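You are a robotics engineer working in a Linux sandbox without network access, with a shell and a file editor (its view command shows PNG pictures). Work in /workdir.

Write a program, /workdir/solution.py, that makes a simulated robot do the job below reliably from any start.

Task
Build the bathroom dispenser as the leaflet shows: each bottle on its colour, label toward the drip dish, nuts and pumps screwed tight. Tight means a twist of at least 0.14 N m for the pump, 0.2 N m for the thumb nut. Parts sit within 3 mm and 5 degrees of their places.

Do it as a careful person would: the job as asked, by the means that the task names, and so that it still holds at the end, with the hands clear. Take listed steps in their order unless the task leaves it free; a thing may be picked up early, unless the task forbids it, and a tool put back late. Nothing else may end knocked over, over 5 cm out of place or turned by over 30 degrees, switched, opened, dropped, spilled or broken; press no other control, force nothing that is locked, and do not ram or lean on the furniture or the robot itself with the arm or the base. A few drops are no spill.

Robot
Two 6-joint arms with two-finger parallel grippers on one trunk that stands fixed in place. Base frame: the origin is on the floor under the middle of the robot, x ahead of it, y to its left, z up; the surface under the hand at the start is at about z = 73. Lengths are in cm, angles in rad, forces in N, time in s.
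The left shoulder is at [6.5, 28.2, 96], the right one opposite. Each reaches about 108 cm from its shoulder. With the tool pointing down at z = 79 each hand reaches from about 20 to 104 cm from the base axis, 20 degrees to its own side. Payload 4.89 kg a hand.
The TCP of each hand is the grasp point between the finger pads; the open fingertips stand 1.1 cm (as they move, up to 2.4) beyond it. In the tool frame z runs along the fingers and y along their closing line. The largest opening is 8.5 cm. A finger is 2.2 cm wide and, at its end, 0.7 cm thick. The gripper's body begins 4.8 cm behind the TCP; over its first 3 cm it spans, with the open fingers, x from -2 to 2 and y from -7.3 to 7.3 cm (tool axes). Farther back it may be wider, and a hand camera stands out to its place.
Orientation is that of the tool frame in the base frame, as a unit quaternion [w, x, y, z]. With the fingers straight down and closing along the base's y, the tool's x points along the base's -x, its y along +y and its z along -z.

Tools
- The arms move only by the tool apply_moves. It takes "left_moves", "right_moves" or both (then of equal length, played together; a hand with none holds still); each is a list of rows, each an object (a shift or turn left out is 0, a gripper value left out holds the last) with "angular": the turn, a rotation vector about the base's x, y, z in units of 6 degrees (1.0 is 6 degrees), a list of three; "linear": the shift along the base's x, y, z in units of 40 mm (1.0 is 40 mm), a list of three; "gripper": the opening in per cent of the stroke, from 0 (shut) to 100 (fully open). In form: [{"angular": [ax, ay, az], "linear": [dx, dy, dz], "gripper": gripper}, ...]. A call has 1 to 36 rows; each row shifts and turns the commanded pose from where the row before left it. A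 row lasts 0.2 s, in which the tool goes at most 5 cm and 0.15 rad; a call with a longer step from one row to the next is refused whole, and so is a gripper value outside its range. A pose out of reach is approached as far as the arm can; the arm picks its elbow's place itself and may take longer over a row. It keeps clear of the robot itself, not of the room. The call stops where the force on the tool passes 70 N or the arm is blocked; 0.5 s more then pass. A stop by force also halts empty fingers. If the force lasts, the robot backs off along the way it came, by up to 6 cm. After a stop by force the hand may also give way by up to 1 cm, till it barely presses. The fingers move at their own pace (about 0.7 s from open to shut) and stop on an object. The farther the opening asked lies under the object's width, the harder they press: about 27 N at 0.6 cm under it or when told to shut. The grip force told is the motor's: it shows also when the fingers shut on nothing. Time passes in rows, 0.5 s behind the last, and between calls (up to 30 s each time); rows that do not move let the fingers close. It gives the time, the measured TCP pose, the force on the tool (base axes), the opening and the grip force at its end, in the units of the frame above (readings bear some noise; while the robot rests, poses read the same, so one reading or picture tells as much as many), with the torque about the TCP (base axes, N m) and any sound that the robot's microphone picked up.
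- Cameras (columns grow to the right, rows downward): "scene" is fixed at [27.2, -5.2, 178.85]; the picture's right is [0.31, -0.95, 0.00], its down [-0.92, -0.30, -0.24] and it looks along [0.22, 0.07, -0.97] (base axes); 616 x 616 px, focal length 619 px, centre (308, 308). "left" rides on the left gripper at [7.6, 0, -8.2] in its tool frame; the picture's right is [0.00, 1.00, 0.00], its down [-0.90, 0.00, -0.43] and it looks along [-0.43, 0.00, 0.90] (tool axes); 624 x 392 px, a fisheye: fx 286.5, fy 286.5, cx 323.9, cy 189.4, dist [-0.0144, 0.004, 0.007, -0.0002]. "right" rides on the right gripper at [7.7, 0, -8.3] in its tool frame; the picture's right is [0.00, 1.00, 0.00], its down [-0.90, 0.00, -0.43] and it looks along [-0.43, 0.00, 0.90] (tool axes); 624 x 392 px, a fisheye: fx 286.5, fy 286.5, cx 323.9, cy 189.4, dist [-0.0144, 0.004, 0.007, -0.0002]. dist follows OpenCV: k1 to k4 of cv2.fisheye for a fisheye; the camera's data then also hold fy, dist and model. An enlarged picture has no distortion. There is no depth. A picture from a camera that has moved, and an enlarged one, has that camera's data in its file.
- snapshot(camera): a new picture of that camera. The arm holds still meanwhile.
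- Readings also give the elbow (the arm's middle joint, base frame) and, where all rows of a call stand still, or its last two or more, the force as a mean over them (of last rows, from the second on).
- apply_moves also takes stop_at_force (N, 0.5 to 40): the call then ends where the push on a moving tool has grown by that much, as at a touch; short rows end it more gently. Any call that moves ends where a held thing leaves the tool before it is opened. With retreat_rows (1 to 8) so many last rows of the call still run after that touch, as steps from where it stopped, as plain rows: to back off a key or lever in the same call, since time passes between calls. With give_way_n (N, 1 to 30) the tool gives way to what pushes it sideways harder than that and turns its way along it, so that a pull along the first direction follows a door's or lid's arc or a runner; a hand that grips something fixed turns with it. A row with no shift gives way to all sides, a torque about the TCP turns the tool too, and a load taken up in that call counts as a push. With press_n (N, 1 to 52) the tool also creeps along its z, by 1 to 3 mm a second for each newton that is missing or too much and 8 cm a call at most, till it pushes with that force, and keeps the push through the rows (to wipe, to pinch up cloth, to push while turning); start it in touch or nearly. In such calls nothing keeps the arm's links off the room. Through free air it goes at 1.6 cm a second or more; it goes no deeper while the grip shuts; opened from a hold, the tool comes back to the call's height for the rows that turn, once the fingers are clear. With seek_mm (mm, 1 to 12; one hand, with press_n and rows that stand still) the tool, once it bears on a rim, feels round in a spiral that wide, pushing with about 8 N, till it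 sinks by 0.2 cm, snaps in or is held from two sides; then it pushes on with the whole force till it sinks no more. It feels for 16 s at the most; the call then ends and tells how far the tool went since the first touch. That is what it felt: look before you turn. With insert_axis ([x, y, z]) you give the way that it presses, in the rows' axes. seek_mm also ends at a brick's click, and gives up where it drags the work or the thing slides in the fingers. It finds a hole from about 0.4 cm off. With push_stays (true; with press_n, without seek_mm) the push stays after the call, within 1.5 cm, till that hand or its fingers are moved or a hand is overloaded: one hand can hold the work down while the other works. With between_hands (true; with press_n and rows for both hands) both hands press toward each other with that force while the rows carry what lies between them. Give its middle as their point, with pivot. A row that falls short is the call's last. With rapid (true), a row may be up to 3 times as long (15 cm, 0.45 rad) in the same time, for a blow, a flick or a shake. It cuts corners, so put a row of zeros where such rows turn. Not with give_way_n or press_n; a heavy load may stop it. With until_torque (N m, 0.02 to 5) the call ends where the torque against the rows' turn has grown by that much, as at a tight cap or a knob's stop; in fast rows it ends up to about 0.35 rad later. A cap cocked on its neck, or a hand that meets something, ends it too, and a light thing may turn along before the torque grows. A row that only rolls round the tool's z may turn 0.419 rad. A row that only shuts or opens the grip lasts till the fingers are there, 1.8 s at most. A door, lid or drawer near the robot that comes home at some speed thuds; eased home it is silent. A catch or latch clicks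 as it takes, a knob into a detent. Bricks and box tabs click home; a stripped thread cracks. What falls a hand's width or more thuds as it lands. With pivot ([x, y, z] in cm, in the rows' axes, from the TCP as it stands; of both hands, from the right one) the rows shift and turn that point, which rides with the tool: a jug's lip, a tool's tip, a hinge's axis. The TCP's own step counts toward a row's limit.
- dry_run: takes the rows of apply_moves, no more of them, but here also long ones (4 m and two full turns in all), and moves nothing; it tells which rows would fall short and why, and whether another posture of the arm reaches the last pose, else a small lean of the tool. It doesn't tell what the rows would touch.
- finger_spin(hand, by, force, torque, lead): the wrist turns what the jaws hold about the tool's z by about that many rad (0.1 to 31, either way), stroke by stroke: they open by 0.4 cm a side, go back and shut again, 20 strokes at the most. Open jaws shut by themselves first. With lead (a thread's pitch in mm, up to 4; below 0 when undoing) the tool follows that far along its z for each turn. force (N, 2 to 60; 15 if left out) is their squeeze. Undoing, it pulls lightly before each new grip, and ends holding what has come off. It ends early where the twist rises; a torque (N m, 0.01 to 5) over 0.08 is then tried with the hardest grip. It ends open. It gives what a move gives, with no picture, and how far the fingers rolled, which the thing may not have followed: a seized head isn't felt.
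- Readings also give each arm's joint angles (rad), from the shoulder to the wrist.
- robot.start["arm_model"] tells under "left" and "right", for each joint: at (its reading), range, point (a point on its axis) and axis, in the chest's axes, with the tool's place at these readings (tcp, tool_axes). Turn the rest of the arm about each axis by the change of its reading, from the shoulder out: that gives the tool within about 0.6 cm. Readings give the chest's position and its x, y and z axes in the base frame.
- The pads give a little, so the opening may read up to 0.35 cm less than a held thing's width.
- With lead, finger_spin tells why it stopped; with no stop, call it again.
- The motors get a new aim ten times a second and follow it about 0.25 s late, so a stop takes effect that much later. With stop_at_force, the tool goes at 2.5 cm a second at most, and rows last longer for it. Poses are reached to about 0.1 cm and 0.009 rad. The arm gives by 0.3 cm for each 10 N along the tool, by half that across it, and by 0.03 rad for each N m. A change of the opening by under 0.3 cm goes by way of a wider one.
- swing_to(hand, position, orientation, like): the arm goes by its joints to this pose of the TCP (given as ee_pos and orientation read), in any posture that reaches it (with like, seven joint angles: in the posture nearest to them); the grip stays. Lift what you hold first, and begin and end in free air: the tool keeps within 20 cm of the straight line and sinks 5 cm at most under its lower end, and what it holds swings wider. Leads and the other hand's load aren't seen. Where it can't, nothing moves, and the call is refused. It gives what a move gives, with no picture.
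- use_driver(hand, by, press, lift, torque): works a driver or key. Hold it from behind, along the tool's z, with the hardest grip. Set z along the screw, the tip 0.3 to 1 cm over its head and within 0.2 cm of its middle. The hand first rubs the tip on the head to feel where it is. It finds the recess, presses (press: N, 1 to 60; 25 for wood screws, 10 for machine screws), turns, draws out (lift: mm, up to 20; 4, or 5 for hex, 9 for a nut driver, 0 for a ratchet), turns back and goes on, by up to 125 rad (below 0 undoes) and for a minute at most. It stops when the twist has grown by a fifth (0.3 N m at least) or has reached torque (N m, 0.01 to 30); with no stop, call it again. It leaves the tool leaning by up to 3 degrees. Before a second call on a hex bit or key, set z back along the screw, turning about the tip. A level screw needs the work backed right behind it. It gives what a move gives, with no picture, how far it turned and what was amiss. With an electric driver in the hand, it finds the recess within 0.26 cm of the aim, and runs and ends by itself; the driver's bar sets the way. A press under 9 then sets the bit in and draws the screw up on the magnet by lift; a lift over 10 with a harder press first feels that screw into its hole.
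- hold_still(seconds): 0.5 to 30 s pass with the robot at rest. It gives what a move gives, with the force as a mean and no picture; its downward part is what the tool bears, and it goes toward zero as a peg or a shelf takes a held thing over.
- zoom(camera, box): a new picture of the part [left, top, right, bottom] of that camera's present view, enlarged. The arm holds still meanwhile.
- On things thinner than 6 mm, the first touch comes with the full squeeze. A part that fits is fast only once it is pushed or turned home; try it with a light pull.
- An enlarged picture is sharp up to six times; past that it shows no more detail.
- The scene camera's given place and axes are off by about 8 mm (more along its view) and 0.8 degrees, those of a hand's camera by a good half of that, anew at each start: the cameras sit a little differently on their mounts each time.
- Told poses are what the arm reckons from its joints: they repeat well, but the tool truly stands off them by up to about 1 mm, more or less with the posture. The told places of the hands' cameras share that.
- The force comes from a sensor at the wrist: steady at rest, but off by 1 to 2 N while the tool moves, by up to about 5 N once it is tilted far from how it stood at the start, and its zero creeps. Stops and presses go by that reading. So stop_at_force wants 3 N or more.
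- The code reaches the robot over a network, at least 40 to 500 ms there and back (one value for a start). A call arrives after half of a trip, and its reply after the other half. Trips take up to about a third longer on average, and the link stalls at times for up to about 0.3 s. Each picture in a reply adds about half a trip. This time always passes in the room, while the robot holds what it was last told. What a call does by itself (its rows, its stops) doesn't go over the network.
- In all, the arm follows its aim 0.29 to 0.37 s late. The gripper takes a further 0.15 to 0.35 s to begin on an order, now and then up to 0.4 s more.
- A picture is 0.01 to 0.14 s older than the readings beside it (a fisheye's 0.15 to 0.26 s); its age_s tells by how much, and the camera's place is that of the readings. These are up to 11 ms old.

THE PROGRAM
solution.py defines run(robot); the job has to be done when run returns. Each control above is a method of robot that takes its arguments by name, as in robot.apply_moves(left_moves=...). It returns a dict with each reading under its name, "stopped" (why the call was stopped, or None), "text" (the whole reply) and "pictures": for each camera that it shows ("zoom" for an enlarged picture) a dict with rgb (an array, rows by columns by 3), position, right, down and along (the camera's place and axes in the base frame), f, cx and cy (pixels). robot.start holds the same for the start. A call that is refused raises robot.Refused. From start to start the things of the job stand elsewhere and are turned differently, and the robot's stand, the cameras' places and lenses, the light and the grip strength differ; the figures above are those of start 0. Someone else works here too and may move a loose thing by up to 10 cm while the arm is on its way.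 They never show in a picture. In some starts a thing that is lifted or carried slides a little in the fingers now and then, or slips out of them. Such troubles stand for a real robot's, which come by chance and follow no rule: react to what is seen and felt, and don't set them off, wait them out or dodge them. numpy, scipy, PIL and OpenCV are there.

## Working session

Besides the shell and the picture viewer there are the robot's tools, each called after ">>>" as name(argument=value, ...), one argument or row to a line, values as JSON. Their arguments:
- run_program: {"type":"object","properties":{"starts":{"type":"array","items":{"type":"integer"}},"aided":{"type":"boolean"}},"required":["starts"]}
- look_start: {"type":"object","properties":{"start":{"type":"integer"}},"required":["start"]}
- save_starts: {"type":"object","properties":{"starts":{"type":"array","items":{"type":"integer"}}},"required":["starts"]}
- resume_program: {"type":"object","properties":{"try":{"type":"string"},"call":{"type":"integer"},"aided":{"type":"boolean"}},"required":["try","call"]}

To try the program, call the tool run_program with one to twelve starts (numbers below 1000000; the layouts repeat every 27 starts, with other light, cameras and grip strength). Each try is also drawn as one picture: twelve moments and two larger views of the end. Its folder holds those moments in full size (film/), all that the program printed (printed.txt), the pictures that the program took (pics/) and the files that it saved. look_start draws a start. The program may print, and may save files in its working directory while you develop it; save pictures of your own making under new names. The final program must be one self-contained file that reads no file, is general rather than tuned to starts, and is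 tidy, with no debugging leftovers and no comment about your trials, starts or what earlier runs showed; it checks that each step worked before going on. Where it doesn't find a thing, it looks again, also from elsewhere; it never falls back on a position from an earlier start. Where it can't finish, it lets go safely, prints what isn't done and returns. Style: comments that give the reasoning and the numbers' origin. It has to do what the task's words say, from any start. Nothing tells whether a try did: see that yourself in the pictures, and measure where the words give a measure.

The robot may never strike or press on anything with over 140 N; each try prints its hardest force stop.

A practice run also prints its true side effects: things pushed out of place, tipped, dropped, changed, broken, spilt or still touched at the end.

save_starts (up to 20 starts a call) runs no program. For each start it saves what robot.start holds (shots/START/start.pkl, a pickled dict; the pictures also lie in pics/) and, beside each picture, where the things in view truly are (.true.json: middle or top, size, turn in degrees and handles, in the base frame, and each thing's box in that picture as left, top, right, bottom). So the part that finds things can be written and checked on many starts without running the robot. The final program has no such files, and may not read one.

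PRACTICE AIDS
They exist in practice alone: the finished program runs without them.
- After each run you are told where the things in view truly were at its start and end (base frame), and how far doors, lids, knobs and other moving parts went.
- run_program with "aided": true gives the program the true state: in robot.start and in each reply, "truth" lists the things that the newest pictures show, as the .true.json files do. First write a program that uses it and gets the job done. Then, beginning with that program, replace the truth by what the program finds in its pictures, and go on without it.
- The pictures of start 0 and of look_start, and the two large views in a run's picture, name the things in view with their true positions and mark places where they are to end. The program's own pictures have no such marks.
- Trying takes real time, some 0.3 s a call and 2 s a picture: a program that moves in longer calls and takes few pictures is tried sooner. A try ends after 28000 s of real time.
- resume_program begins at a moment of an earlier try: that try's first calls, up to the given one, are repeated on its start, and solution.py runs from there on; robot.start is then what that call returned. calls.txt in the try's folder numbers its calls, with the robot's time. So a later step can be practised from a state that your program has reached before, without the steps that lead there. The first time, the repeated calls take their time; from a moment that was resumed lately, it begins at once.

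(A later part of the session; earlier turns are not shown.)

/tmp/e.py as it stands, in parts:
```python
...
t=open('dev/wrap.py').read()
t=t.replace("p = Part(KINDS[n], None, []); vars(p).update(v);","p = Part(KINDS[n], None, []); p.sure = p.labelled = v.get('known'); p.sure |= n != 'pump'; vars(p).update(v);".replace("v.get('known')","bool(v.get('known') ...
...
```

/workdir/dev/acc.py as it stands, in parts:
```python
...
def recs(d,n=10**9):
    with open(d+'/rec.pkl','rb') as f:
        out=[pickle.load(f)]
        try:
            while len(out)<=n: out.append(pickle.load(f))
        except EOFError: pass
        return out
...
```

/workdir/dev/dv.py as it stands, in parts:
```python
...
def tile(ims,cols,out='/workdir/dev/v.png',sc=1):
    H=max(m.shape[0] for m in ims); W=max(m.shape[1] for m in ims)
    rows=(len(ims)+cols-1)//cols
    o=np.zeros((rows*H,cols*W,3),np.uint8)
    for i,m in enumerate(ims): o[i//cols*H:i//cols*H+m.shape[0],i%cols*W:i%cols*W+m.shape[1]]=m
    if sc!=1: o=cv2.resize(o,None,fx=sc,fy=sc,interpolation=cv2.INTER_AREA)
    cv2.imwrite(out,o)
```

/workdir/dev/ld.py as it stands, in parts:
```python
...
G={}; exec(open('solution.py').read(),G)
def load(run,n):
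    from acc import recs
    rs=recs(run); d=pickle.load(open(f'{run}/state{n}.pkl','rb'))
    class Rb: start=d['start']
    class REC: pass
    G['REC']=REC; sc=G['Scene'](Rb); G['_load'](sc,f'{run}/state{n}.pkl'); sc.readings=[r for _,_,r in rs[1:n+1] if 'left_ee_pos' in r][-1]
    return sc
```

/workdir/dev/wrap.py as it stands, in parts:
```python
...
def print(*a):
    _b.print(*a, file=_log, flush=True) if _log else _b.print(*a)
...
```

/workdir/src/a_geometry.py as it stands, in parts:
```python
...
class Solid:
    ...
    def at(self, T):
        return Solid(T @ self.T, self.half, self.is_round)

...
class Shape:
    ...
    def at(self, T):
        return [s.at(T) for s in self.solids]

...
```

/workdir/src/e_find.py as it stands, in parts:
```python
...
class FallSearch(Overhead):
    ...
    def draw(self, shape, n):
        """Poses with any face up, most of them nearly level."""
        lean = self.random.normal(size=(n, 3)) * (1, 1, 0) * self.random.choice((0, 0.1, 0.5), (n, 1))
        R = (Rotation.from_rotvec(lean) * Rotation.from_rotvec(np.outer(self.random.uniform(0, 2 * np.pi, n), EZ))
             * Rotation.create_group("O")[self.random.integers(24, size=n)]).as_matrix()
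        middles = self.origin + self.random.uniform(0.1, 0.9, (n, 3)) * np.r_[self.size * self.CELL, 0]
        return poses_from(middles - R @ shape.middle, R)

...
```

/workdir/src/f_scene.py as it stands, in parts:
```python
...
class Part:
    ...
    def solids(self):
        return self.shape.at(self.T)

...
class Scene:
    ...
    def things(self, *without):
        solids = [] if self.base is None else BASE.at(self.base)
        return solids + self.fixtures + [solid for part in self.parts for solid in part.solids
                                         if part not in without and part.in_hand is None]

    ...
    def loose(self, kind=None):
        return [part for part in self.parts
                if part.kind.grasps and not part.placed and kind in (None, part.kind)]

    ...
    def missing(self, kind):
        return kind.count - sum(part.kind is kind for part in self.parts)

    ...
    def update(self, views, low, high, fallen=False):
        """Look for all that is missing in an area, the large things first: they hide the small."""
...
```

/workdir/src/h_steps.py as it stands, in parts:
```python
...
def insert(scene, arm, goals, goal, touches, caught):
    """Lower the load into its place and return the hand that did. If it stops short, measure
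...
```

```bash
cd /workdir && cat src/h_steps.py
```

```text
# ----------------------------------------------------------------------------
# Handling one part
# ----------------------------------------------------------------------------
ROUND = range(0, 360, 15)  # the yaws that are tried for a round part
TOUCH = 7.0  # N; the wrist sensor is off by up to 5 N in a slanted hand
FIRM = 20.0  # N; enough to bend the arm by the 3 mm that a lead-in can make up for
CREEP, CRAWL = 0.45, 0.18  # cm per row: just under the guarded speed limit, and where a touch is due


def holds(arm, width):
    # The pads give by up to 0.35 cm.
    return -0.45 < arm.opening - width < 0.3 and arm.read("grip_force") > 5


def has_lost(scene, arm):
    """Whether the load has left the fingers. If so, it will be sought below where that happened."""
    part = arm.load
    if part is None or holds(arm, part.width):
        return False
    T = arm.tool @ part.in_hand
    part.T, part.in_hand, arm.load = raised(T, scene.table - T[2, 3]), None, None
    scene.forget(part)
    return True


def check_hold(scene, arm):
    name = arm.load.kind.name
    if has_lost(scene, arm):
        raise Trouble(f"the {name} has left the fingers")


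def seize(part, plan):
    """From the hovering place go in and shut the fingers; back out again if they miss."""
    arm, grasp = plan.arm, plan.grasp
    tool = part.T @ grasp.T
    stopped = arm.straight(backed(tool, 3.5), 1.5) or arm.straight(tool, CREEP, stop_at_force=TOUCH)
    if not stopped or gap(arm.tool, tool)[0] < 0.25:
        arm.grip(0)
    if not holds(arm, grasp.width):
        arm.grip(plan.opening)
        arm.straight(backed(arm.tool, HOVER), 1.5)
        return False
    # The fingers centre the part between them.
    part.in_hand, part.width, arm.load = inverse(arm.tool) @ part.T, grasp.width, part
    part.in_hand[1, 3] += (inverse(grasp.T) - part.in_hand)[1] @ np.r_[(grasp.T @ (0, 0, fingertip(grasp.width), 1))]
    return True


def pick(scene, part, plan):
    arm, planned = plan.arm, part.T
    arm.other.park()
    arm.travel(backed(part.T @ plan.grasp.T, HOVER), plan.opening)
    # Things may have been moved while the arm was on its way.
    view = arm.shoot(part.middle, part.shape.radius + 3)
    if scene.check([view]) or gap(part.T, planned)[0] > 0.4:
        raise Trouble("things have moved")
    if not seize(part, plan):
        scene.forget(part)
        raise Trouble(f"the fingers missed the {part.kind.name}")
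    rise = lift_off(part.shape, part.T, scene.things(part) + scene.ground()) or 12.0
    stopped = arm.straight(raised(arm.tool, 1.5), CREEP, stop_at_force=25)
    stopped = stopped or arm.straight(raised(arm.tool, rise - 1.5), 1.5)
    check_hold(scene, arm)
    if stopped:
        release(scene, arm)
        scene.forget(part)
        raise Trouble(f"the {part.kind.name} is caught on something")


def measure_hold(scene, arm):
    """Find how the part sits in the fingers."""
    part, tool = arm.load, arm.tool
    views, others = scene.watch(arm, part, tool @ part.in_hand), scene.things()
    # Between flat pads a part mostly slides, or swings about the closing line.
    shape, spread = joined((part.shape, part.in_hand)), (1.0, 3, 1.0, 0.3, 0.1, 0.3)
    moved, share = fit_near(shape, tool, views, spread, [(0, 4, 0, 0.4, 0.1, 0.5), (0, 20, 0, 1.2, 0, 1.5)],
                            others, tool[:3, :3])
    # A long part may be held far from the place meant, and its sides look the same all along.
    ends = np.percentile(shape.skin(1.0)[:, 0], (0, 100))
    if share < 0.65:
        for slide in np.arange(-ends[1], -ends[0], 1.5):
            far = fit(shape, tool @ pose(slide * EX), views, spread, (0, 4, 0, 0.8, 0, 0.4), others, tool[:3, :3])
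            if far[1] > share + 0.04:
                moved, share = far
    if share < 0.35:
        raise Trouble(f"the {part.kind.name} does not show in the fingers")
    part.in_hand = inverse(tool) @ moved @ part.in_hand


def lower(arm, seat, touches):
    """Lower the tool onto `seat`, slowly at the heights over it where a touch may come.
    Return how far above the seat it ended."""
    height, poses = arm.tool[2, 3] - seat[2, 3], []
    while height > -0.3:
        height -= CRAWL if any(-0.35 < height - z < 0.6 for z in (0, *touches)) else CREEP
        poses.append(raised(seat, height))
    arm.play(poses, stop_at_force=TOUCH)
    return arm.tool[2, 3] - seat[2, 3]


def release(scene, arm, play=RELEASE):
    part = arm.load
    part.T, part.in_hand, arm.load = arm.tool @ part.in_hand, None, None
    arm.grip(part.width + play)
    arm.straight(backed(arm.tool, HOVER), 1.5, rest=2)


def hand_over(scene, giver, goals):
    """Let the other hand take the load with a grasp that suits a goal; return that hand's plan."""
    part, taker = giver.load, giver.other
    for measured in (False, True):
        found = Planner(scene, part).take_over(giver, part.hold, goals)
        if found is None:
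            raise Trouble(f"the {part.kind.name} sits too badly in the fingers")
        plan, T = found
        giver.travel(T @ part.hold.T)
        check_hold(scene, giver)
        if not measured:
            measure_hold(scene, giver)
    T = giver.tool @ part.in_hand
    taker.travel(backed(T @ plan.grasp.T, HOVER), plan.opening)
    check_hold(scene, giver)
    # The taker's own picture takes out the error between the arms.
    view = taker.shoot(carry(T, part.shape.middle), part.shape.radius + 3)
    view.hand = view.hand[:-len(part.shape.solids)]
    part.T = fit_near(part.shape, T, [view], (1, 1, 1, 0.1, 0.1, 0.1), [(0, 0, 0, 0.3, 0.3, 0.3)], ())[0]
    width = part.width
    if not seize(part, plan):
        raise Trouble(f"the {taker.name} hand missed the {part.kind.name}")
    giver.load = None
    giver.grip(width + RELEASE)
    giver.straight(backed(giver.tool, HOVER), 1.0)
    check_hold(scene, taker)
    giver.park()
    return plan


def bring(scene, arm, goals, goal=None):
    """Carry the load to above one of the goals and line it up, in the other hand if need be.
    Return the hand, the goal, and the tool's pose there."""
    part, measured = arm.load, False
    arm.other.park()
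    for _ in range(6):
        planner = Planner(scene, part)
        if goal is None or planner.place(arm, part.hold, goal) is None:
            goal = planner.carry_on(arm, part.hold, goals)
        if goal is None:
            plan = hand_over(scene, arm, goals)
            arm, goal, measured = plan.arm, plan.goal, False
            continue
        arm.travel(raised(goal @ part.hold.T, lift_off(part.shape, goal, planner.things + planner.ground)))
        check_hold(scene, arm)
        if measured:
            return arm, goal, goal @ part.hold.T
        measure_hold(scene, arm)
        measured = True
    raise Trouble(f"the {part.kind.name} sits badly in either hand")


def set_down(scene, arm, goals=None, goal=None):
    """Put the load on the table and see how it has come to rest."""
    part = arm.load
    arm, _, seat = bring(scene, arm, goals or resting_places(scene, part), goal)
    lower(arm, seat, ())
    release(scene, arm)
    part.sure = False  # it may roll, as a pump does till its spout touches
    scene.inspect(part)


def move_aside(scene, part, avoid):
    """Take a part to a free place on the table; False if no grasp does that."""
    scene.inspect(part)
    goals, planner = resting_places(scene, part, avoid), Planner(scene, part)
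    plan = planner.best(goals, patience=1500) or planner.relay(goals)
    if plan:
        pick(scene, part, plan)
        set_down(scene, plan.arm, goals, plan.goal)
    return bool(plan)


def plan_for(scene, part, goals):
    """The best plan for one hand alone. A bar or a sleeve is the same either way up."""
    plans = [(Planner(scene, part).best(goals), part.T)]
    if part.shape in (BAR, SLEEVE) and tilt_of(part.T) > 45:
        T = part.T @ part.shape.turned(turn(EY, 180))
        plans.append((Planner(scene, part, T).best(goals), T))
    plan, part.T = min(plans, key=lambda pair: (pair[0].cost if pair[0] else np.inf, tilt_of(pair[1])))
    return plan


def fetch(scene, kind, pocket, goals):
    """Get a part into a hand from which it can reach one of the goals; return the plan.
    Other parts may have to be moved aside first."""
    for _ in range(4):
        parts = scene.find(kind, pocket)
        for part in parts:
            scene.inspect(part)
        near, over = zip(*[blockers(scene, part) for part in parts])
        free = [part for part, covers in zip(parts, over) if not covers]
        for planning in (plan_for, lambda scene, part, goals: Planner(scene, part).relay(goals)):
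            plans = [(plan, part) for part in free if (plan := planning(scene, part, goals))]
            if plans:
                plan, part = min(plans, key=lambda pair: pair[0].cost)
                pick(scene, part, plan)
                return plan
        if not any(move_aside(scene, other, part.middle)
                   for part, others, covers in zip(parts, near, over) for other in covers + others):
            raise Failure(f"there is no way to take hold of the {kind.name}")
    raise Trouble(f"the {kind.name} is still not in a hand")


def insert(scene, arm, goals, goal, touches, caught):
    """Lower the load into its place and return the hand that did. If it stops short, measure
    anew and feel round a little."""
    part = arm.load
    for miss in ((0, 0), (0, 0), (0.12, 0), (-0.12, 0), (0, 0.12), (0, -0.12)):
        arm, goal, seat = bring(scene, arm, goals, goal)
        above = arm.tool
        left = lower(arm, shifted(seat, (*miss, 0)), touches)
        # Heights are known to about 0.15 cm, and the lowest thing to stop on is 0.35 cm high.
        if 0.3 <= left < min(touches) - 0.15:  # it is in, and only rubs
            arm.straight(raised(arm.tool, -left - 0.2), CRAWL, stop_at_force=FIRM)
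            left = arm.tool[2, 3] - seat[2, 3]
        check_hold(scene, arm)
        if left < 0.3 and (caught is None or caught(arm)):
            return arm
        print(f"The {part.kind.name} did not go home ({left:.1f} cm short); lifting it to try again.")
        arm.straight(raised(arm.tool, above[2, 3] - arm.tool[2, 3]), 1.0)
    raise Trouble(f"the {part.kind.name} does not go in")


def shows_at(scene, arm, part, T):
    """Look whether a part is at or near a pose on the base, and note where it is."""
    part.views = scene.watch(arm, part, T)
    part.T, share = fit_near(part.shape, T, part.views, (0.3, 0.3, 2, 0.2, 0.2, 0.1),
                             [(0, 0, 3, 0.25, 0.25, 0), (4, 4, 0, 0.2, 0.2, 1.0)], scene.things(part))
    return share > 0.35


def sits(scene, arm, part, seats):
    """Look whether a part that was just let go sits at one of the seats."""
    seat = min((seat.T for seat in seats), key=lambda T: gap(T, part.T)[1])
    is_round = len(seats) == len(ROUND)
    if is_round:
        seat = upright(*seat[:3, 3], yaw_of(part.T))
    if not shows_at(scene, arm, part, seat):
        return False
    if part.shape is BOTTLE:
        T = part.T
        scene.read_label(part)
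        part.T = T @ upright(0, 0, 0, 90 * round((yaw_of(part.T) - yaw_of(T)) / 90))
    off = (part.T - seat)[:3, 3]
    distance, angle = np.hypot(*off[:2]), tilt_of(part.T) if is_round else gap(part.T, seat)[1]
    print(f"The {part.kind.name} sits {10 * distance:.1f} mm and {angle:.1f} degrees off its place.")
    # The task allows 3 mm and 5 degrees; the measure itself is good to about 0.5 mm.
    if distance > 0.26 or abs(off[2]) > 0.3 or angle > 4.0:
        return False
    part.T = upright(*part.T[:2, 3], seat[2, 3], yaw_of(part.T))
    return True


def persist(step, *arguments, tries=4):
    """Do a step, and again if it runs into trouble."""
    for left in reversed(range(tries)):
        try:
            return step(*arguments)
        except Trouble as trouble:
            if not left:
                raise Failure(trouble)
            print(f"! Trying again, since {trouble}.")


def lay_down(scene, arm):
    if not has_lost(scene, arm) and arm.load is not None:
        set_down(scene, arm)


def install(scene, name, seats, touches, pocket=None, caught=None, fasten=None):
    """Fetch a part and put it on one of its seats, till the pictures confirm it.

    `touches` are the heights over the seat at which it enters something. `caught` starts a
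    thread while the part is still held, and `fasten` screws it tight.
    """
    def attempt():
        for arm in scene.arms:
            lay_down(scene, arm)
        plan = fetch(scene, KINDS[name], pocket, seats)
        part = plan.arm.load
        arm = insert(scene, plan.arm, seats, plan.goal, touches, caught)
        release(scene, arm)
        if not sits(scene, arm, part, seats) and not caught:
            part.sure = False
            raise Trouble(f"the {name} does not sit right")
        part.placed = True
        if fasten:
            try:
                persist(fasten, scene, arm, part, tries=3)
            except Failure:
                if shows_at(scene, arm, part, part.T):
                    raise
                scene.forget(part)
                raise Trouble(f"the {name} has come off")

    persist(attempt, tries=12)
    for arm in scene.arms:
        arm.barred = []


def seats_at(scene, x, y, z, yaws=(0,), **limits):
    return [Goal(scene.base @ upright(x, y, z, yaw), **limits) for yaw in yaws]
```

```bash
cd /workdir && cat src/i_screw.py src/z_run.py dev/wrap.py dev/replay.py dev/ld.py dev/build.py
```

```text
# ----------------------------------------------------------------------------
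# Screwing
# ----------------------------------------------------------------------------
# Both threads are right-handed. A nut (M8) runs 6 turns from where it rests on its post,
# a pump 1.5 turns from where it rests on its neck, at whatever angle it was put there.
NUT_LEAD, NUT_TURN = 0.125, 6 * 360
PUMP_LEAD, PUMP_TURN = 0.3, 545
EASE = 15.0  # a pump's thread takes hold as soon as it is seated, and lets go when turned back a little
# The task's 0.2 and 0.14 N m, plus the thread's own friction and the sensor's noise (0.03 each).
NUT_TORQUE, PUMP_TORQUE = 0.27, 0.23


def twist(arm, degrees, lead=0.0, step=15.0, **options):
    """Turn the load clockwise; return how far it went."""
    before = arm.roll_at(arm.tool)
    arm.roll(degrees, lead, step, **options)
    return arm.roll_at(arm.tool) - before


def held_down(arm):
    """Try the load with a light pull. If it comes up, it stays 0.8 cm higher."""
    start = arm.tool
    if arm.straight(raised(start, 0.8), CRAWL, stop_at_force=5) is None:
        return False
    arm.straight(start, CRAWL)
    return True


def start_nut(arm):
    """Turn a nut into its thread under a light push; tell whether it has caught."""
    arm.roll(min(20 - arm.roll_at(arm.tool), 0))
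    arm.roll(120, NUT_LEAD, 15, press_n=4)
    return held_down(arm)


def tighten(arm, zero, torque, step, most):
    """Turn on in small steps, since the wrist reads a torque well only at rest; return the highest."""
    peak = 0.0
    for _ in range(int(most / step)):
        if peak >= torque or arm.roll_at(arm.tool) > arm.ROLL_LIMIT - step:
            break
        arm.roll(step)
        peak = max(peak, arm.read("torque")[2] - zero)
    return peak


def grip_from_above(scene, arm, part, width, spins, rating):
    """Grip a part that stands on its thread, at the spin whose wrist roll is rated lowest.
    Return the torque that the wrist reads with nothing in the fingers."""
    # The fingertips stay 0.3 cm over the part's lower rim.
    options = np.array([upright(*part.T[:3, 3], yaw_of(part.T) + spin) @ pose((0.3 + fingertip(width)) * EZ, DOWN)
                        for spin in spins])
    ok, rolls, _ = arm.posture(options)
    if not ok.any():
        raise Trouble(f"the {part.kind.name} is out of reach from above")
    tool = options[np.where(ok, rating(rolls), np.inf).argmin()]
    above = backed(tool, HOVER)
    # Rolling is three times as fast in rows that do nothing else.
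    arm.travel(above @ upright(0, 0, 0, np.clip(arm.roll_at(arm.tool), -160, 160) - arm.roll_at(above)), width + 1.4)
    arm.roll(arm.roll_at(above) - arm.roll_at(arm.tool))
    if arm.straight(backed(tool, 5.5), 1.5) or arm.straight(tool, CREEP, stop_at_force=TOUCH):
        arm.straight(above, 1.5)
        raise Trouble(f"the fingers do not get round the {part.kind.name}")
    zero = arm.read("torque")[2]
    arm.grip(0)
    part.in_hand, part.width, arm.load = inverse(arm.tool) @ part.T, width, part
    if not holds(arm, width):
        release(scene, arm)
        raise Trouble(f"the fingers missed the {part.kind.name}")
    return zero


def screw_nut(scene, arm, nut):
    """Run a nut that has caught its thread down onto the bar, and prove it tight."""
    end = scene.base[2, 3] + BAR_Z + BAR_THICKNESS
    grip_from_above(scene, arm, nut, NUT_WIDTH, ROUND, lambda rolls: np.abs(rolls - 60))
    arm.load = nut.in_hand = None
    for _ in range(3):
        reply = arm.call("finger_spin", hand=arm.name, by=np.radians(NUT_TURN) * 0.6, force=15,
                         torque=NUT_TORQUE, lead=10 * NUT_LEAD)
        if reply["stopped"]:
            break
    nut.T = raised(nut.T, end - nut.T[2, 3])
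    arm.straight(backed(arm.tool, HOVER), 1.5)
    zero = grip_from_above(scene, arm, nut, NUT_WIDTH, ROUND, lambda rolls: np.abs(rolls - 60))
    torque = tighten(arm, zero, NUT_TORQUE, 1.5, 30)
    release(scene, arm)
    print(f"The nut holds {torque:.2f} N m.")
    # A weak grip slips on the knurl a little short of the aim.
    if torque < NUT_TORQUE - 0.04:
        raise Trouble("the nut is not tight")


def aim_spout(arm, roll):
    """Take a pump off its thread and seat it anew with the wrist at this roll, if it comes off."""
    seat = arm.tool
    for _ in range(3):
        arm.roll(-EASE, PUMP_LEAD)
        if not held_down(arm):
            arm.roll(roll - arm.roll_at(arm.tool))
            lower(arm, pose(seat[:3, 3], arm.tool[:3, :3]), ())
            return
    arm.roll(3 * EASE, PUMP_LEAD)


def screw_pump(scene, arm, pump):
    """Seat a pump so that its spout will end over the dish, and screw it tight."""
    if not arm.reaches(pose(pump.T[:3, 3] + (HOVER + 6) * EZ, DOWN)):
        arm = arm.other
        arm.other.park()
    # The spout has to pass between the fingers, within 25 degrees of their middle.
    spins = [side + off for side in (0, 180) for off in range(-25, 26, 5)]
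    ahead = wrap(yaw_of(pump.T) - yaw_of(scene.base) - PUMP_TURN + 180)

    def when_aimed(rolls):
        """The lowest roll that aims the spout: it leaves the most travel for screwing."""
        ends = wrap(rolls + ahead)
        return np.where((np.abs(ends) < arm.ROLL_LIMIT) & (rolls > 3 * EASE - arm.ROLL_LIMIT), ends, 999)

    zero = grip_from_above(scene, arm, pump, PUMP_WIDTH, spins, when_aimed)
    aim_spout(arm, np.clip(wrap(arm.roll_at(arm.tool) + ahead), -arm.ROLL_LIMIT, arm.ROLL_LIMIT))
    torque = turned = 0.0
    while torque < PUMP_TORQUE and turned < 2.5 * PUMP_TURN:
        if arm.roll_at(arm.tool) > arm.ROLL_LIMIT - 15:
            release(scene, arm, 1.4)
            zero = grip_from_above(scene, arm, pump, PUMP_WIDTH, spins, lambda rolls: rolls)
        # The torque begins to rise some 25 degrees before the thread's end.
        free = PUMP_TURN - 30 - turned
        wanted = min(arm.ROLL_LIMIT - 2 - arm.roll_at(arm.tool), free if free > -60 else 90)
        if wanted > 3:
            went = twist(arm, wanted, PUMP_LEAD, 12, until_torque=0.08)
            turned += went
            if went > wanted - 2:
                continue
        before = arm.roll_at(arm.tool)
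        torque = tighten(arm, zero, PUMP_TORQUE, 3.0, 45)
        turned += arm.roll_at(arm.tool) - before
    release(scene, arm, 1.4)
    print(f"The pump holds {torque:.2f} N m after {turned:.0f} degrees.")
    if torque < PUMP_TORQUE:
        raise Trouble("the pump does not get tight")


# ----------------------------------------------------------------------------
# The job, in the leaflet's order
# ----------------------------------------------------------------------------
def put_dish(scene):
    install(scene, "dish", seats_at(scene, DISH_X, 0, PLATE, (0, 180)), [0.7])


def put_bottles(scene):
    for pocket in (2, 1, 0):
        install(scene, "bottle", seats_at(scene, ROW_X, POCKET_Y[pocket], PLATE), [1.3], pocket)


def put_sleeves(scene):
    for y in POST_Y:
        install(scene, "sleeve", seats_at(scene, ROW_X, y, PLATE, ROUND), [POST_TOP - PLATE])


def put_bar(scene):
    install(scene, "bar", seats_at(scene, ROW_X, 0, BAR_Z, (0, 180)), [POST_TOP - BAR_Z, PLATE + NECK_TOP - BAR_Z])


def put_nuts(scene):
    for y in POST_Y:
        # A nut has to be turned at once to stay on its post, so the hand must stand upright.
        seats = seats_at(scene, ROW_X, y, BAR_Z + BAR_THICKNESS + NUT_LEAD * NUT_TURN / 360, ROUND, slant=8)
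        install(scene, "nut", seats, [0.35], caught=start_nut, fasten=screw_nut)


def put_pumps(scene):
    # From the left on: the pumps lie to the right, so the slanted hand comes in over bare necks.
    for y in POCKET_Y:
        seats = seats_at(scene, ROW_X, y, PLATE + NECK_TOP - NECK_OVERLAP, ROUND)
        install(scene, "pump", seats, [NECK_OVERLAP + TUBE_LENGTH, NECK_OVERLAP], fasten=screw_pump)


def clear_hands(scene):
    for arm in scene.arms:
        try:
            if arm.load is not None and arm.load.placed:
                release(scene, arm)
            elif arm.load is not None:
                persist(lay_down, scene, arm)
            arm.park()
        except (Trouble, Failure) as trouble:
            print(f"The {arm.name} hand is not clear, since {trouble}.")


def run(robot):
    scene = Scene(robot)
    steps = [("finding the parts", functools.partial(persist, Scene.survey)), ("the drip dish", put_dish),
             ("the bottles", put_bottles), ("the sleeves", put_sleeves), ("the lock bar", put_bar),
             ("the thumb nuts", put_nuts), ("the pumps", put_pumps)]
    try:
        while steps:
            steps[0][1](scene)
            steps.pop(0)
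        print("The dispenser is built.")
    except Failure as failure:
        print(f"Not done, since {failure}: {', '.join(name for name, _ in steps)}.")
    finally:
        clear_hands(scene)
# ---- dev wrapper: records replies, logs to a file, can replay a recorded try up to a call ----
import pickle as _pk, time as _t, os as _os, builtins as _b, traceback as _tb
REPLAY = globals().get('REPLAY')   # (folder, number of calls) or None
_log = None
def print(*a):
    _b.print(*a, file=_log, flush=True) if _log else _b.print(*a)
class _End(BaseException): pass
class _Rec:
    def __init__(s, robot):
        s.r = robot; s.Refused = robot.Refused; s.n = 0; s.old = []; s.t0 = _t.time(); s.truth = {}; s.clock = 0
        s.out = open('rec.pkl', 'wb'); s.start = robot.start
        if REPLAY:
            with open(REPLAY[0] + '/rec.pkl', 'rb') as f:
                s.start = _pk.load(f)
                try:
                    while len(s.old) < REPLAY[1]: s.old.append(_pk.load(f))
                except EOFError: pass
        _pk.dump(s.start, s.out); s.note(s.start)
    def note(s, r):
        if r.get('truth'): s.last_truth = r['truth']
        for t in r.get('truth', []): s.truth[(t['name'], tuple(np.round(np.array(t['centre']) / 2)))] = t
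    def __getattr__(s, name):
        def call(**k):
            if s.n < len(s.old):
                nm, k0, r = s.old[s.n]
                if nm != name: print('REPLAY DIVERGES at', s.n + 1, nm, name); raise _End()
                keep = r
                r = {**r, 'pictures': {c: {**p, 'rgb': cv2.imdecode(p['rgb'], 1)} for c, p in r.get('pictures', {}).items()}}
            else:
                r = getattr(s.r, name)(**k)
                keep = {**r, 'pictures': {c: {**p, 'rgb': cv2.imencode('.png', p['rgb'])[1]} for c, p in r.get('pictures', {}).items()}}
            s.n += 1; _pk.dump((name, k, keep), s.out); s.out.flush(); s.note(r); s.clock = r.get('clock', s.clock)
            if name != 'zoom':
                h = k.get('hand') or ('left' if 'left_moves' in k else 'right')
                o = {a: b for a, b in k.items() if not a.endswith('moves') and a != 'hand'}
                print(f"   [{s.n}] {s.clock:.0f}s/{_t.time()-s.t0:.0f}r {name[:6]} {h[0]} n{len(k.get(h+'_moves',[]))} {o or ''} p{r[h+'_ee_pos']} F{r[h+'_contact_force']} Tz{r[h+'_torque'][2]} op{r[h+'_opening']}/{r[h+'_grip_force']} {r['stopped'] or ''}",
                      *[l for l in r['text'].split('\n') if l and not l.startswith(('left', 'right', 'chest', 'clock', 'truth'))])
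            else: print(f"   [{s.n}] zoom {k['camera'][0]}")
            return r
        return call
_fit = fit
_names = {id(v): k for k, v in list(globals().items()) if isinstance(v, Shape)}
VERBOSE = globals().get('VERBOSE', 1)
def fit(shape, T, views, *a, **k):
    F, share = _fit(shape, T, views, *a, **k)
    if VERBOSE and shape not in (PUMP_BODY,) and (share > .3 or VERBOSE > 1 or len(views) < 3):
        print(f"      fit {_names.get(id(shape))} v{len(views)} s{share:.2f} {F[:3,3].round(2)} yaw {yaw_of(F):.1f} tilt {tilt_of(F):.1f} d {(F-T)[:3,3].round(2)} {gap(F,T)[1]:.1f}")
    return F, share
def _dump(sc, name):
    _pk.dump(dict(start=REC.start0, base=sc.base, table=sc.table, pocket_colours=sc.pocket_colours, bare=sc.bare,
        fixtures=[(s.T, s.half, s.is_round) for s in sc.fixtures], unseen=[(s.T, s.half, s.is_round) for s in sc.unseen],
        parts=[(p.kind.name, {k: v for k, v in vars(p).items() if k not in ('kind', 'shape', 'views')}) for p in sc.parts],
        arms=[(a.offset, a.mount, a.grey) for a in sc.arms]), open(name, 'wb'))
def _load(sc, name):
    d = _pk.load(open(name, 'rb')); now = sc.readings; REC.start0 = d['start']
    for k in ('base', 'table', 'pocket_colours', 'bare'): setattr(sc, k, d[k])
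    sc.fixtures, sc.unseen = [[Solid(*s) for s in d[k]] for k in ('fixtures', 'unseen')]
    for n, v in d['parts']: p = Part(KINDS[n], None, []); p.sure = p.labelled = bool(v.get('known')); p.sure |= n != 'pump'; vars(p).update(v); sc.parts.append(p)
    for a, v in zip(sc.arms, d['arms']): a.offset, a.mount, a.grey = v
RESUME = globals().get('RESUME')   # a state file
_install, _survey, _init = install, Scene.survey, Scene.__init__
def install(scene, name, seats, *a, **k):
    if RESUME and any(p.placed and p.kind.name == name and np.linalg.norm((p.T - seats[0].T)[:2, 3]) < 1 for p in scene.parts): return
    _install(scene, name, seats, *a, **k)
    _state(scene, name)
def _state(scene, name): _dump(scene, f'state{REC.n + REC.n0}.pkl'); print('STATE', name, REC.n + REC.n0)
def _new_survey(sc):
    if RESUME: _load(sc, RESUME)
    else:
        _survey(sc); _dump(sc, f'state{REC.n}.pkl'); print('STATE survey', REC.n, {k.name: sc.missing(k) for k in KINDS.values() if sc.missing(k)})
Scene.survey = _new_survey
def _new_init(sc, robot):
    REC.start0 = {k: v for k, v in robot.start.items() if k != 'truth'}; REC.n0 = 0; now = robot.start
    if RESUME: robot.start = _pk.load(open(RESUME, 'rb'))['start']; REC.n0 = int(RESUME.split('state')[-1][:-4])
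    _init(sc, robot); robot.start = now
    if 'left_ee_pos' in now: sc.readings = now
    elif RESUME: sc.readings = robot.hold_still(seconds=0.5)
    globals()['SC'] = sc
Scene.__init__ = _new_init
_run = run
def _locked(f):
    def g(*a, **k):
        import fcntl, ctypes, gc
        with open(f'/tmp/lock{_os.getpid() % 2}', 'w') as l:
            fcntl.flock(l, fcntl.LOCK_EX); r = f(*a, **k); gc.collect(); ctypes.CDLL('libc.so.6').malloc_trim(0); return r
    return g
Scene.update = _locked(Scene.update)
def run(robot):
    global _log
    np.set_printoptions(precision=2, suppress=True, linewidth=200)
    _log = open('log.txt', 'w'); r = _Rec(robot); globals()['REC'] = r
    try: _run(r)
    except _End: pass
    except Exception: print(_tb.format_exc()); _b.print(_tb.format_exc()[-600:])
    _pk.dump(list(r.truth.values()), open('truth.pkl', 'wb'))
    import resource; _b.print(f'real {_t.time()-r.t0:.0f} cpu {_t.process_time():.0f} mem {resource.getrusage(0).ru_maxrss>>10}', *[l.strip()[:90] for l in open('log.txt') if l.startswith(('Not', 'The dispenser'))][-1:])
"""python3 dev/replay.py runs/NNN [calls] : run solution.py offline on the recorded replies (log in /tmp/replay/log.txt)"""
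import sys,os
def replay(d,n=10**6,src='/workdir/solution.py',pre=None,**kw):
    d=os.path.abspath(d); G={'REPLAY':(d,n),**kw}; cwd=os.getcwd()
    w=f'/tmp/replay/{os.path.basename(d)}'; os.makedirs(w,exist_ok=True); os.chdir(w)
    exec(compile(open(src).read(),src,'exec'),G); G['REPLAY']=(d,n)
    class Fake:
        start=None
        class Refused(Exception): pass
        def __getattr__(s,n): raise G['_End']()
    S=G['Scene']; init=S.__init__
    def keep(self,r): G['SC']=self; init(self,r)
    S.__init__=keep
    if pre: pre(G)
    G['run'](Fake()); os.chdir(cwd); G['_log']=None; return G
if __name__=='__main__': replay(sys.argv[1],*map(int,sys.argv[2:]))
import sys,pickle; sys.path.insert(0,'dev')
import numpy as np
G={}; exec(open('solution.py').read(),G)
def load(run,n):
    from acc import recs
    rs=recs(run); d=pickle.load(open(f'{run}/state{n}.pkl','rb'))
    class Rb: start=d['start']
    class REC: pass
    G['REC']=REC; sc=G['Scene'](Rb); G['_load'](sc,f'{run}/state{n}.pkl'); sc.readings=[r for _,_,r in rs[1:n+1] if 'left_ee_pos' in r][-1]
    return sc
"""python3 dev/build.py [R=runs/NNN/stateN.pkl] [extra dev files...] : src/*.py (+extras) -> solution.py"""
import glob,sys
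t=''.join(open(f).read() for f in sorted(glob.glob('/workdir/src/*.py')))
for f in sys.argv[1:]:
    t+='\n\n'+(f"RESUME = '/workdir/{f[2:]}'" if f.startswith('R=') else open('/workdir/dev/'+f).read())
compile(t,'solution.py','exec')
open('/workdir/solution.py','w').write(t); print(len(t.split('\n')),'lines')
```

```bash
cd /workdir && cat dev/acc.py dev/sv.py dev/dv.py dev/zs.py dev/ev.sh dev/lg.sh dev/ed.py; dev/lg.sh runs/024_start24 43 64 200 | head -70
```

```text
import pickle,sys,numpy as np
from scipy.spatial.transform import Rotation as R
np.set_printoptions(precision=2,suppress=True,linewidth=200,sign=' ')
def recs(d,n=10**9):
    with open(d+'/rec.pkl','rb') as f:
        out=[pickle.load(f)]
        try:
            while len(out)<=n: out.append(pickle.load(f))
        except EOFError: pass
        return out
if __name__=='__main__':
    rs=recs(sys.argv[1]); prev=rs[0]; h=sys.argv[2]; cum=np.zeros(6)
    q=lambda r:R.from_quat(np.roll(r[h+'_orientation'],-1))
    for i,(n,k,r) in enumerate(rs[1:]):
        if n=='apply_moves' and h+'_moves' in k:
            d=sum(np.array(m.get('linear',[0,0,0]),float) for m in k[h+'_moves'])*4
            Q=q(prev)
            for m in k[h+'_moves']: Q=R.from_rotvec(np.radians(6)*np.array(m.get('angular',[0,0,0]),float))*Q
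            e=np.r_[np.array(r[h+'_ee_pos'])-prev[h+'_ee_pos']-d,np.degrees((q(r)*Q.inv()).as_rotvec())]
            cum+=e*(not r['stopped'])
            print(i+1,len(k[h+'_moves']),'d',d,'e',e,'cum',cum,'S' if r['stopped'] else '')
        if h+'_ee_pos' in r: prev=r
"""python3 dev/sv.py run... : replay the survey, compare with truth"""
import sys,pickle,json,glob,time; sys.path.insert(0,'dev')
import numpy as np
from replay import replay
np.set_printoptions(precision=2,suppress=True,linewidth=200)
def truth(run):
    n=int(run.split('start')[1])%27
    out={}
    for f in glob.glob(f'shots/{n}/pics/*.true.json')+glob.glob(f'shots/{n}/*.true.json'):
        d=json.load(open(f)); d=d if isinstance(d,list) else d.get('things',d)
        for t in d: out[(t['name'],tuple(np.round(t['centre'],0)))]=t
    try:
        import acc
        for r in acc.recs('runs/'+run.split('/')[-1],44)[1:]:
            for t in r[2].get('truth',[]): out.setdefault((t['name'],tuple(np.round(t['centre'],0))),t)
    except Exception as e: print(e)
    return list(out.values())
def pre(G):
    S=G['Scene']; admit=S.admit
    def a(self,kind,T,share,views):
        if 1:
            others=self.things(); c=G['colour_of'](kind.shape,T,views,others)
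            n=len(self.parts); admit(self,kind,T,share,views)
            LOG.append((kind,T,share,len(views),c,len(self.parts)>n))
        else: admit(self,kind,T,share,views)
    S.admit=a
LOG=[]
NAMES=dict(bottle='bottle',sleeve='sleeve',dish='dish',bar='bar',nut='nut',pump='pump')
if __name__=='__main__':
  import io,contextlib
  for run in sys.argv[1:]:
    run=run.split('/')[-1]; LOG.clear()
    n=min(int(f.split('state')[-1][:-4]) for f in glob.glob(f'runs/{run}/state*.pkl'))
    with contextlib.redirect_stdout(io.StringIO()): G=replay('runs/'+run,n,pre=pre)
    sc=G['SC']; tr=truth(run); out=[]
    for kind,T,share,nv,c,ok in LOG:
        if kind.name not in NAMES: continue
        m=G['carry'](T,kind.shape.middle); e=min([np.linalg.norm(m-t['centre']) for t in tr if kind.name in t['name']]+[99])
        true=e<(2 if kind.name=='pump' else 0.8)
        if true and ok: out.append(f"{kind.name[:2]}{share*100:.0f}")
        elif true or ok or (share>.3 and kind.looks_like(c)): out.append(f"[{'MISSED' if true else 'FALSE' if ok else 'f'} {kind.name} t{G['tilt_of'](T):.0f} s{share:.2f} v{nv}{' '+str(c) if true or ok else ''}]")
    print(run,*out,{k.name:sc.missing(k) for k in G['KINDS'].values() if sc.missing(k)},[(k.name,p.round(0).tolist()) for k,p in sc.hints if sc.missing(k)],flush=True)
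import json,glob,os,sys,cv2,numpy as np
def load(*parts):
    g={}
    for p in parts: exec(compile(open(glob.glob(f'/workdir/src/{p}*.py')[0]).read(),p,'exec'),g)
    return g
def pic(path):
    d=json.load(open(path[:-4]+'.json')); d['rgb']=cv2.imread(path)[:,:,::-1].copy(); return d
def draw(G,view,items,sc=1,others=(),box=None):
    m=np.clip(np.exp(view.tone)-25,0,255).astype(np.uint8)[:,:,::-1].copy()
    if sc!=1: m=cv2.resize(m,None,fx=sc,fy=sc,interpolation=cv2.INTER_CUBIC)
    for sh,T in items:
        P,_=G['outline'](sh,T,view,others)
        if len(P):
            for u in view.project(P)[0]:
                u=(u+.5)*sc-.5
                cv2.circle(m,(int(round(u[0]*8)),int(round(u[1]*8))),6,(255,0,255),-1,cv2.LINE_AA,3)
    return m
def tile(ims,cols,out='/workdir/dev/v.png',sc=1):
    H=max(m.shape[0] for m in ims); W=max(m.shape[1] for m in ims)
    rows=(len(ims)+cols-1)//cols
    o=np.zeros((rows*H,cols*W,3),np.uint8)
    for i,m in enumerate(ims): o[i//cols*H:i//cols*H+m.shape[0],i%cols*W:i%cols*W+m.shape[1]]=m
    if sc!=1: o=cv2.resize(o,None,fx=sc,fy=sc,interpolation=cv2.INTER_AREA)
    cv2.imwrite(out,o)
import sys; sys.path.insert(0,'dev')
from acc import *
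import cv2
rs=recs(sys.argv[1]); ims=[cv2.imdecode(rs[int(i)][2]['pictures']['zoom']['rgb'],1)[...,::-1] for i in sys.argv[2:]]
ims=[cv2.resize(i,(416,416),interpolation=cv2.INTER_AREA) for i in ims]
cv2.imwrite('dev/v.png',np.hstack(ims))
#!/bin/bash
# dev/ev.sh run... : the events of runs, one line each
for r in "$@"; do echo "== $r"; grep -v "^   " /workdir/runs/$r/log.txt | cut -c1-110 | grep -v " sits " | tr '\n' '|' | sed 's/The //g; s/STATE /@/g; s/! Trying again, since /!/g; s/; lifting it to try again.//g; s/ did not go home//g; s/ degrees//g; s/ N m//g; s/ holds//g'; echo; done
#!/bin/bash
# dev/lg.sh run from to : compact log between two call numbers
awk -v a=$2 -v b=$3 '{ if (match($0,/^   \[[0-9]+\]/)) n=substr($0,5,RLENGTH-5)+0 } n>=a && n<=b' /workdir/runs/$1/log.txt | grep -v zoom | sed "s/apply_ //; s/{.stop_at_force.: /S/; s/^ *//; s/, /,/g; s/  */ /g; s/stopped in row \([0-9]*\) (.* hand): the force on the tool changed.*/STOP\1/; s/\/[0-9]*r / /" | cut -c1-${4:-130}
def sub(f,a,b):
    f='/workdir/'+f; t=open(f).read(); assert t.count(a)==1,(f,t.count(a),a); open(f,'w').write(t.replace(a,b))
def block(f,a,z,b):
    """replace from the text a up to (not including) the text z (None: the end)"""
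    f='/workdir/'+f; t=open(f).read(); assert t.count(a)==1,(f,t.count(a),a); i=t.index(a); j=len(t) if z is None else t.index(z,i+1)
    open(f,'w').write(t[:i]+b+t[j:])awk: fatal: cannot open file `/workdir/runs/runs/024_start24/log.txt' for reading: No such file or directory
```

```bash
cd /workdir && cat > /tmp/t1.py <<'EOF'
import sys,time,io,contextlib; sys.path.insert(0,'dev')
import numpy as np
from ld import G,load
from acc import recs
import cv2,dv
np.set_printoptions(precision=2,suppress=True,linewidth=200)
def views_of(run,sc,calls):
    rs=recs(run,max(calls)+1); out=[]
    for c in calls:
        name,k,r=rs[c]; assert name=='zoom'
        sc.readings=[x for _,_,x in rs[1:c+1] if 'left_ee_pos' in x][-1]
        arm=sc.arms[k['camera']=='right']; p=dict(r['pictures']['zoom']); p['rgb']=cv2.imdecode(p['rgb'],1)
        v=G['View'](p,arm); v.hand=[s.at(arm.tool) for s in G['gripper_solids'](arm.opening)[:-2]]+arm.other.solids(); out.append(v)
    return out,rs[calls[-1]][2].get('truth')
if __name__=='__main__':
    run='runs/024_start24'; sc=load(run,43); views,tr=views_of(run,sc,[54,56,58,60])
    print([t for t in tr if 'dish' in t['name']])
    dish=[p for p in sc.parts if p.kind.name=='dish'][0]; sc.parts.remove(dish)
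    G['VERBOSE']=1; place=np.array([60,0,73.]); t=time.time()
    print({k.name:sc.missing(k) for k in G['KINDS'].values()})
    sc.update(views,place-20,place+20,fallen=True); print(time.time()-t)
    for p in sc.loose(G['KINDS']['dish']): print(p.T,p.middle); dv.tile([dv.draw(G,v,[(p.shape,p.T)],others=sc.things(p)) for v in views],2,sc=.8)
EOF
python3 /tmp/t1.py
```

```text
[{'name': 'drip dish', 'centre': [58.8, 1.5, 74.8], 'size': [17.0, 3.6, 1.8], 'yaw': 90.0, 'tilt': 90, 'foot_top_z': [73.0, 76.6]}]
{'leaflet': 0, 'rack': 0, 'bar': 0, 'bottle': 0, 'sleeve': 0, 'dish': 1, 'pump': 0, 'nut': 0}
      fit DISH v4 s0.32 [ 58.81   1.21  72.96] yaw -179.1 tilt 0.0 d [ 0.21 -0.19 -0.03] 0.9
      fit DISH v4 s0.31 [ 55.8    1.17  73.  ] yaw -179.4 tilt 0.0 d [ 0.2  -0.03  0.01] 0.6
      fit DISH v4 s0.49 [ 47.86   1.13  74.78] yaw -146.7 tilt 90.0 d [ 0.36  0.13 -0.01] 0.1
      fit DISH v4 s0.47 [ 47.86   3.38  74.78] yaw 178.8 tilt 90.0 d [ 0.36 -0.42 -0.01] 0.0
      fit DISH v4 s0.50 [ 51.45   3.42  74.75] yaw 177.2 tilt 90.0 d [ 0.35  0.02 -0.04] 0.0
      fit DISH v4 s0.43 [ 55.63   1.38  74.81] yaw -0.2 tilt 180.0 d [-0.17  0.18  0.02] 0.2
      fit DISH v4 s0.59 [ 58.5    1.6   76.24] yaw -179.6 tilt 166.5 d [ 0.09  0.19  0.18] 3.3
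      fit DISH v4 s0.66 [ 58.24   1.31  76.93] yaw 180.0 tilt 156.2 d [-0.05 -0.36  0.2 ] 4.2
      fit DISH v4 s0.60 [ 58.51   1.12  76.13] yaw 0.6 tilt 165.8 d [-0.07  0.46  0.11] 4.2
      fit DISH v4 s0.43 [ 59.05   1.14  73.99] yaw 172.5 tilt 104.4 d [ 0.49  0.27 -0.68] 2.5
      fit DISH v4 s0.66 [ 47.34   4.02  73.55] yaw 179.4 tilt 98.2 d [ 0.05  0.5  -0.95] 2.4
      fit DISH v4 s0.57 [ 47.56   2.48  73.32] yaw 62.0 tilt 90.3 d [ 0.19  0.05 -0.97] 2.7
      fit DISH v4 s0.67 [ 47.33   1.59  73.55] yaw 4.9 tilt 98.0 d [-0.09  0.02 -0.86] 3.0
      fit DISH v4 s0.53 [ 47.61   4.55  74.77] yaw -173.2 tilt 98.9 d [ 0.25  0.02  0.33] 3.5
      fit DISH v4 s0.66 [ 62.45   1.51  76.88] yaw -0.1 tilt 176.1 d [ 0.15  0.44 -0.27] 1.7
      fit DISH v4 s0.34 [54.96 -0.15 73.73] yaw 61.6 tilt 91.2 d [ 0.07 -0.   -0.73] 1.6
13.569859504699707
[[ 0.14 -0.    0.99 47.33]
 [ 0.01 -1.   -0.    1.59]
 [ 0.99  0.01 -0.14 73.55]
 [ 0.    0.    0.    1.  ]] [ 48.22   1.58  73.42]
```

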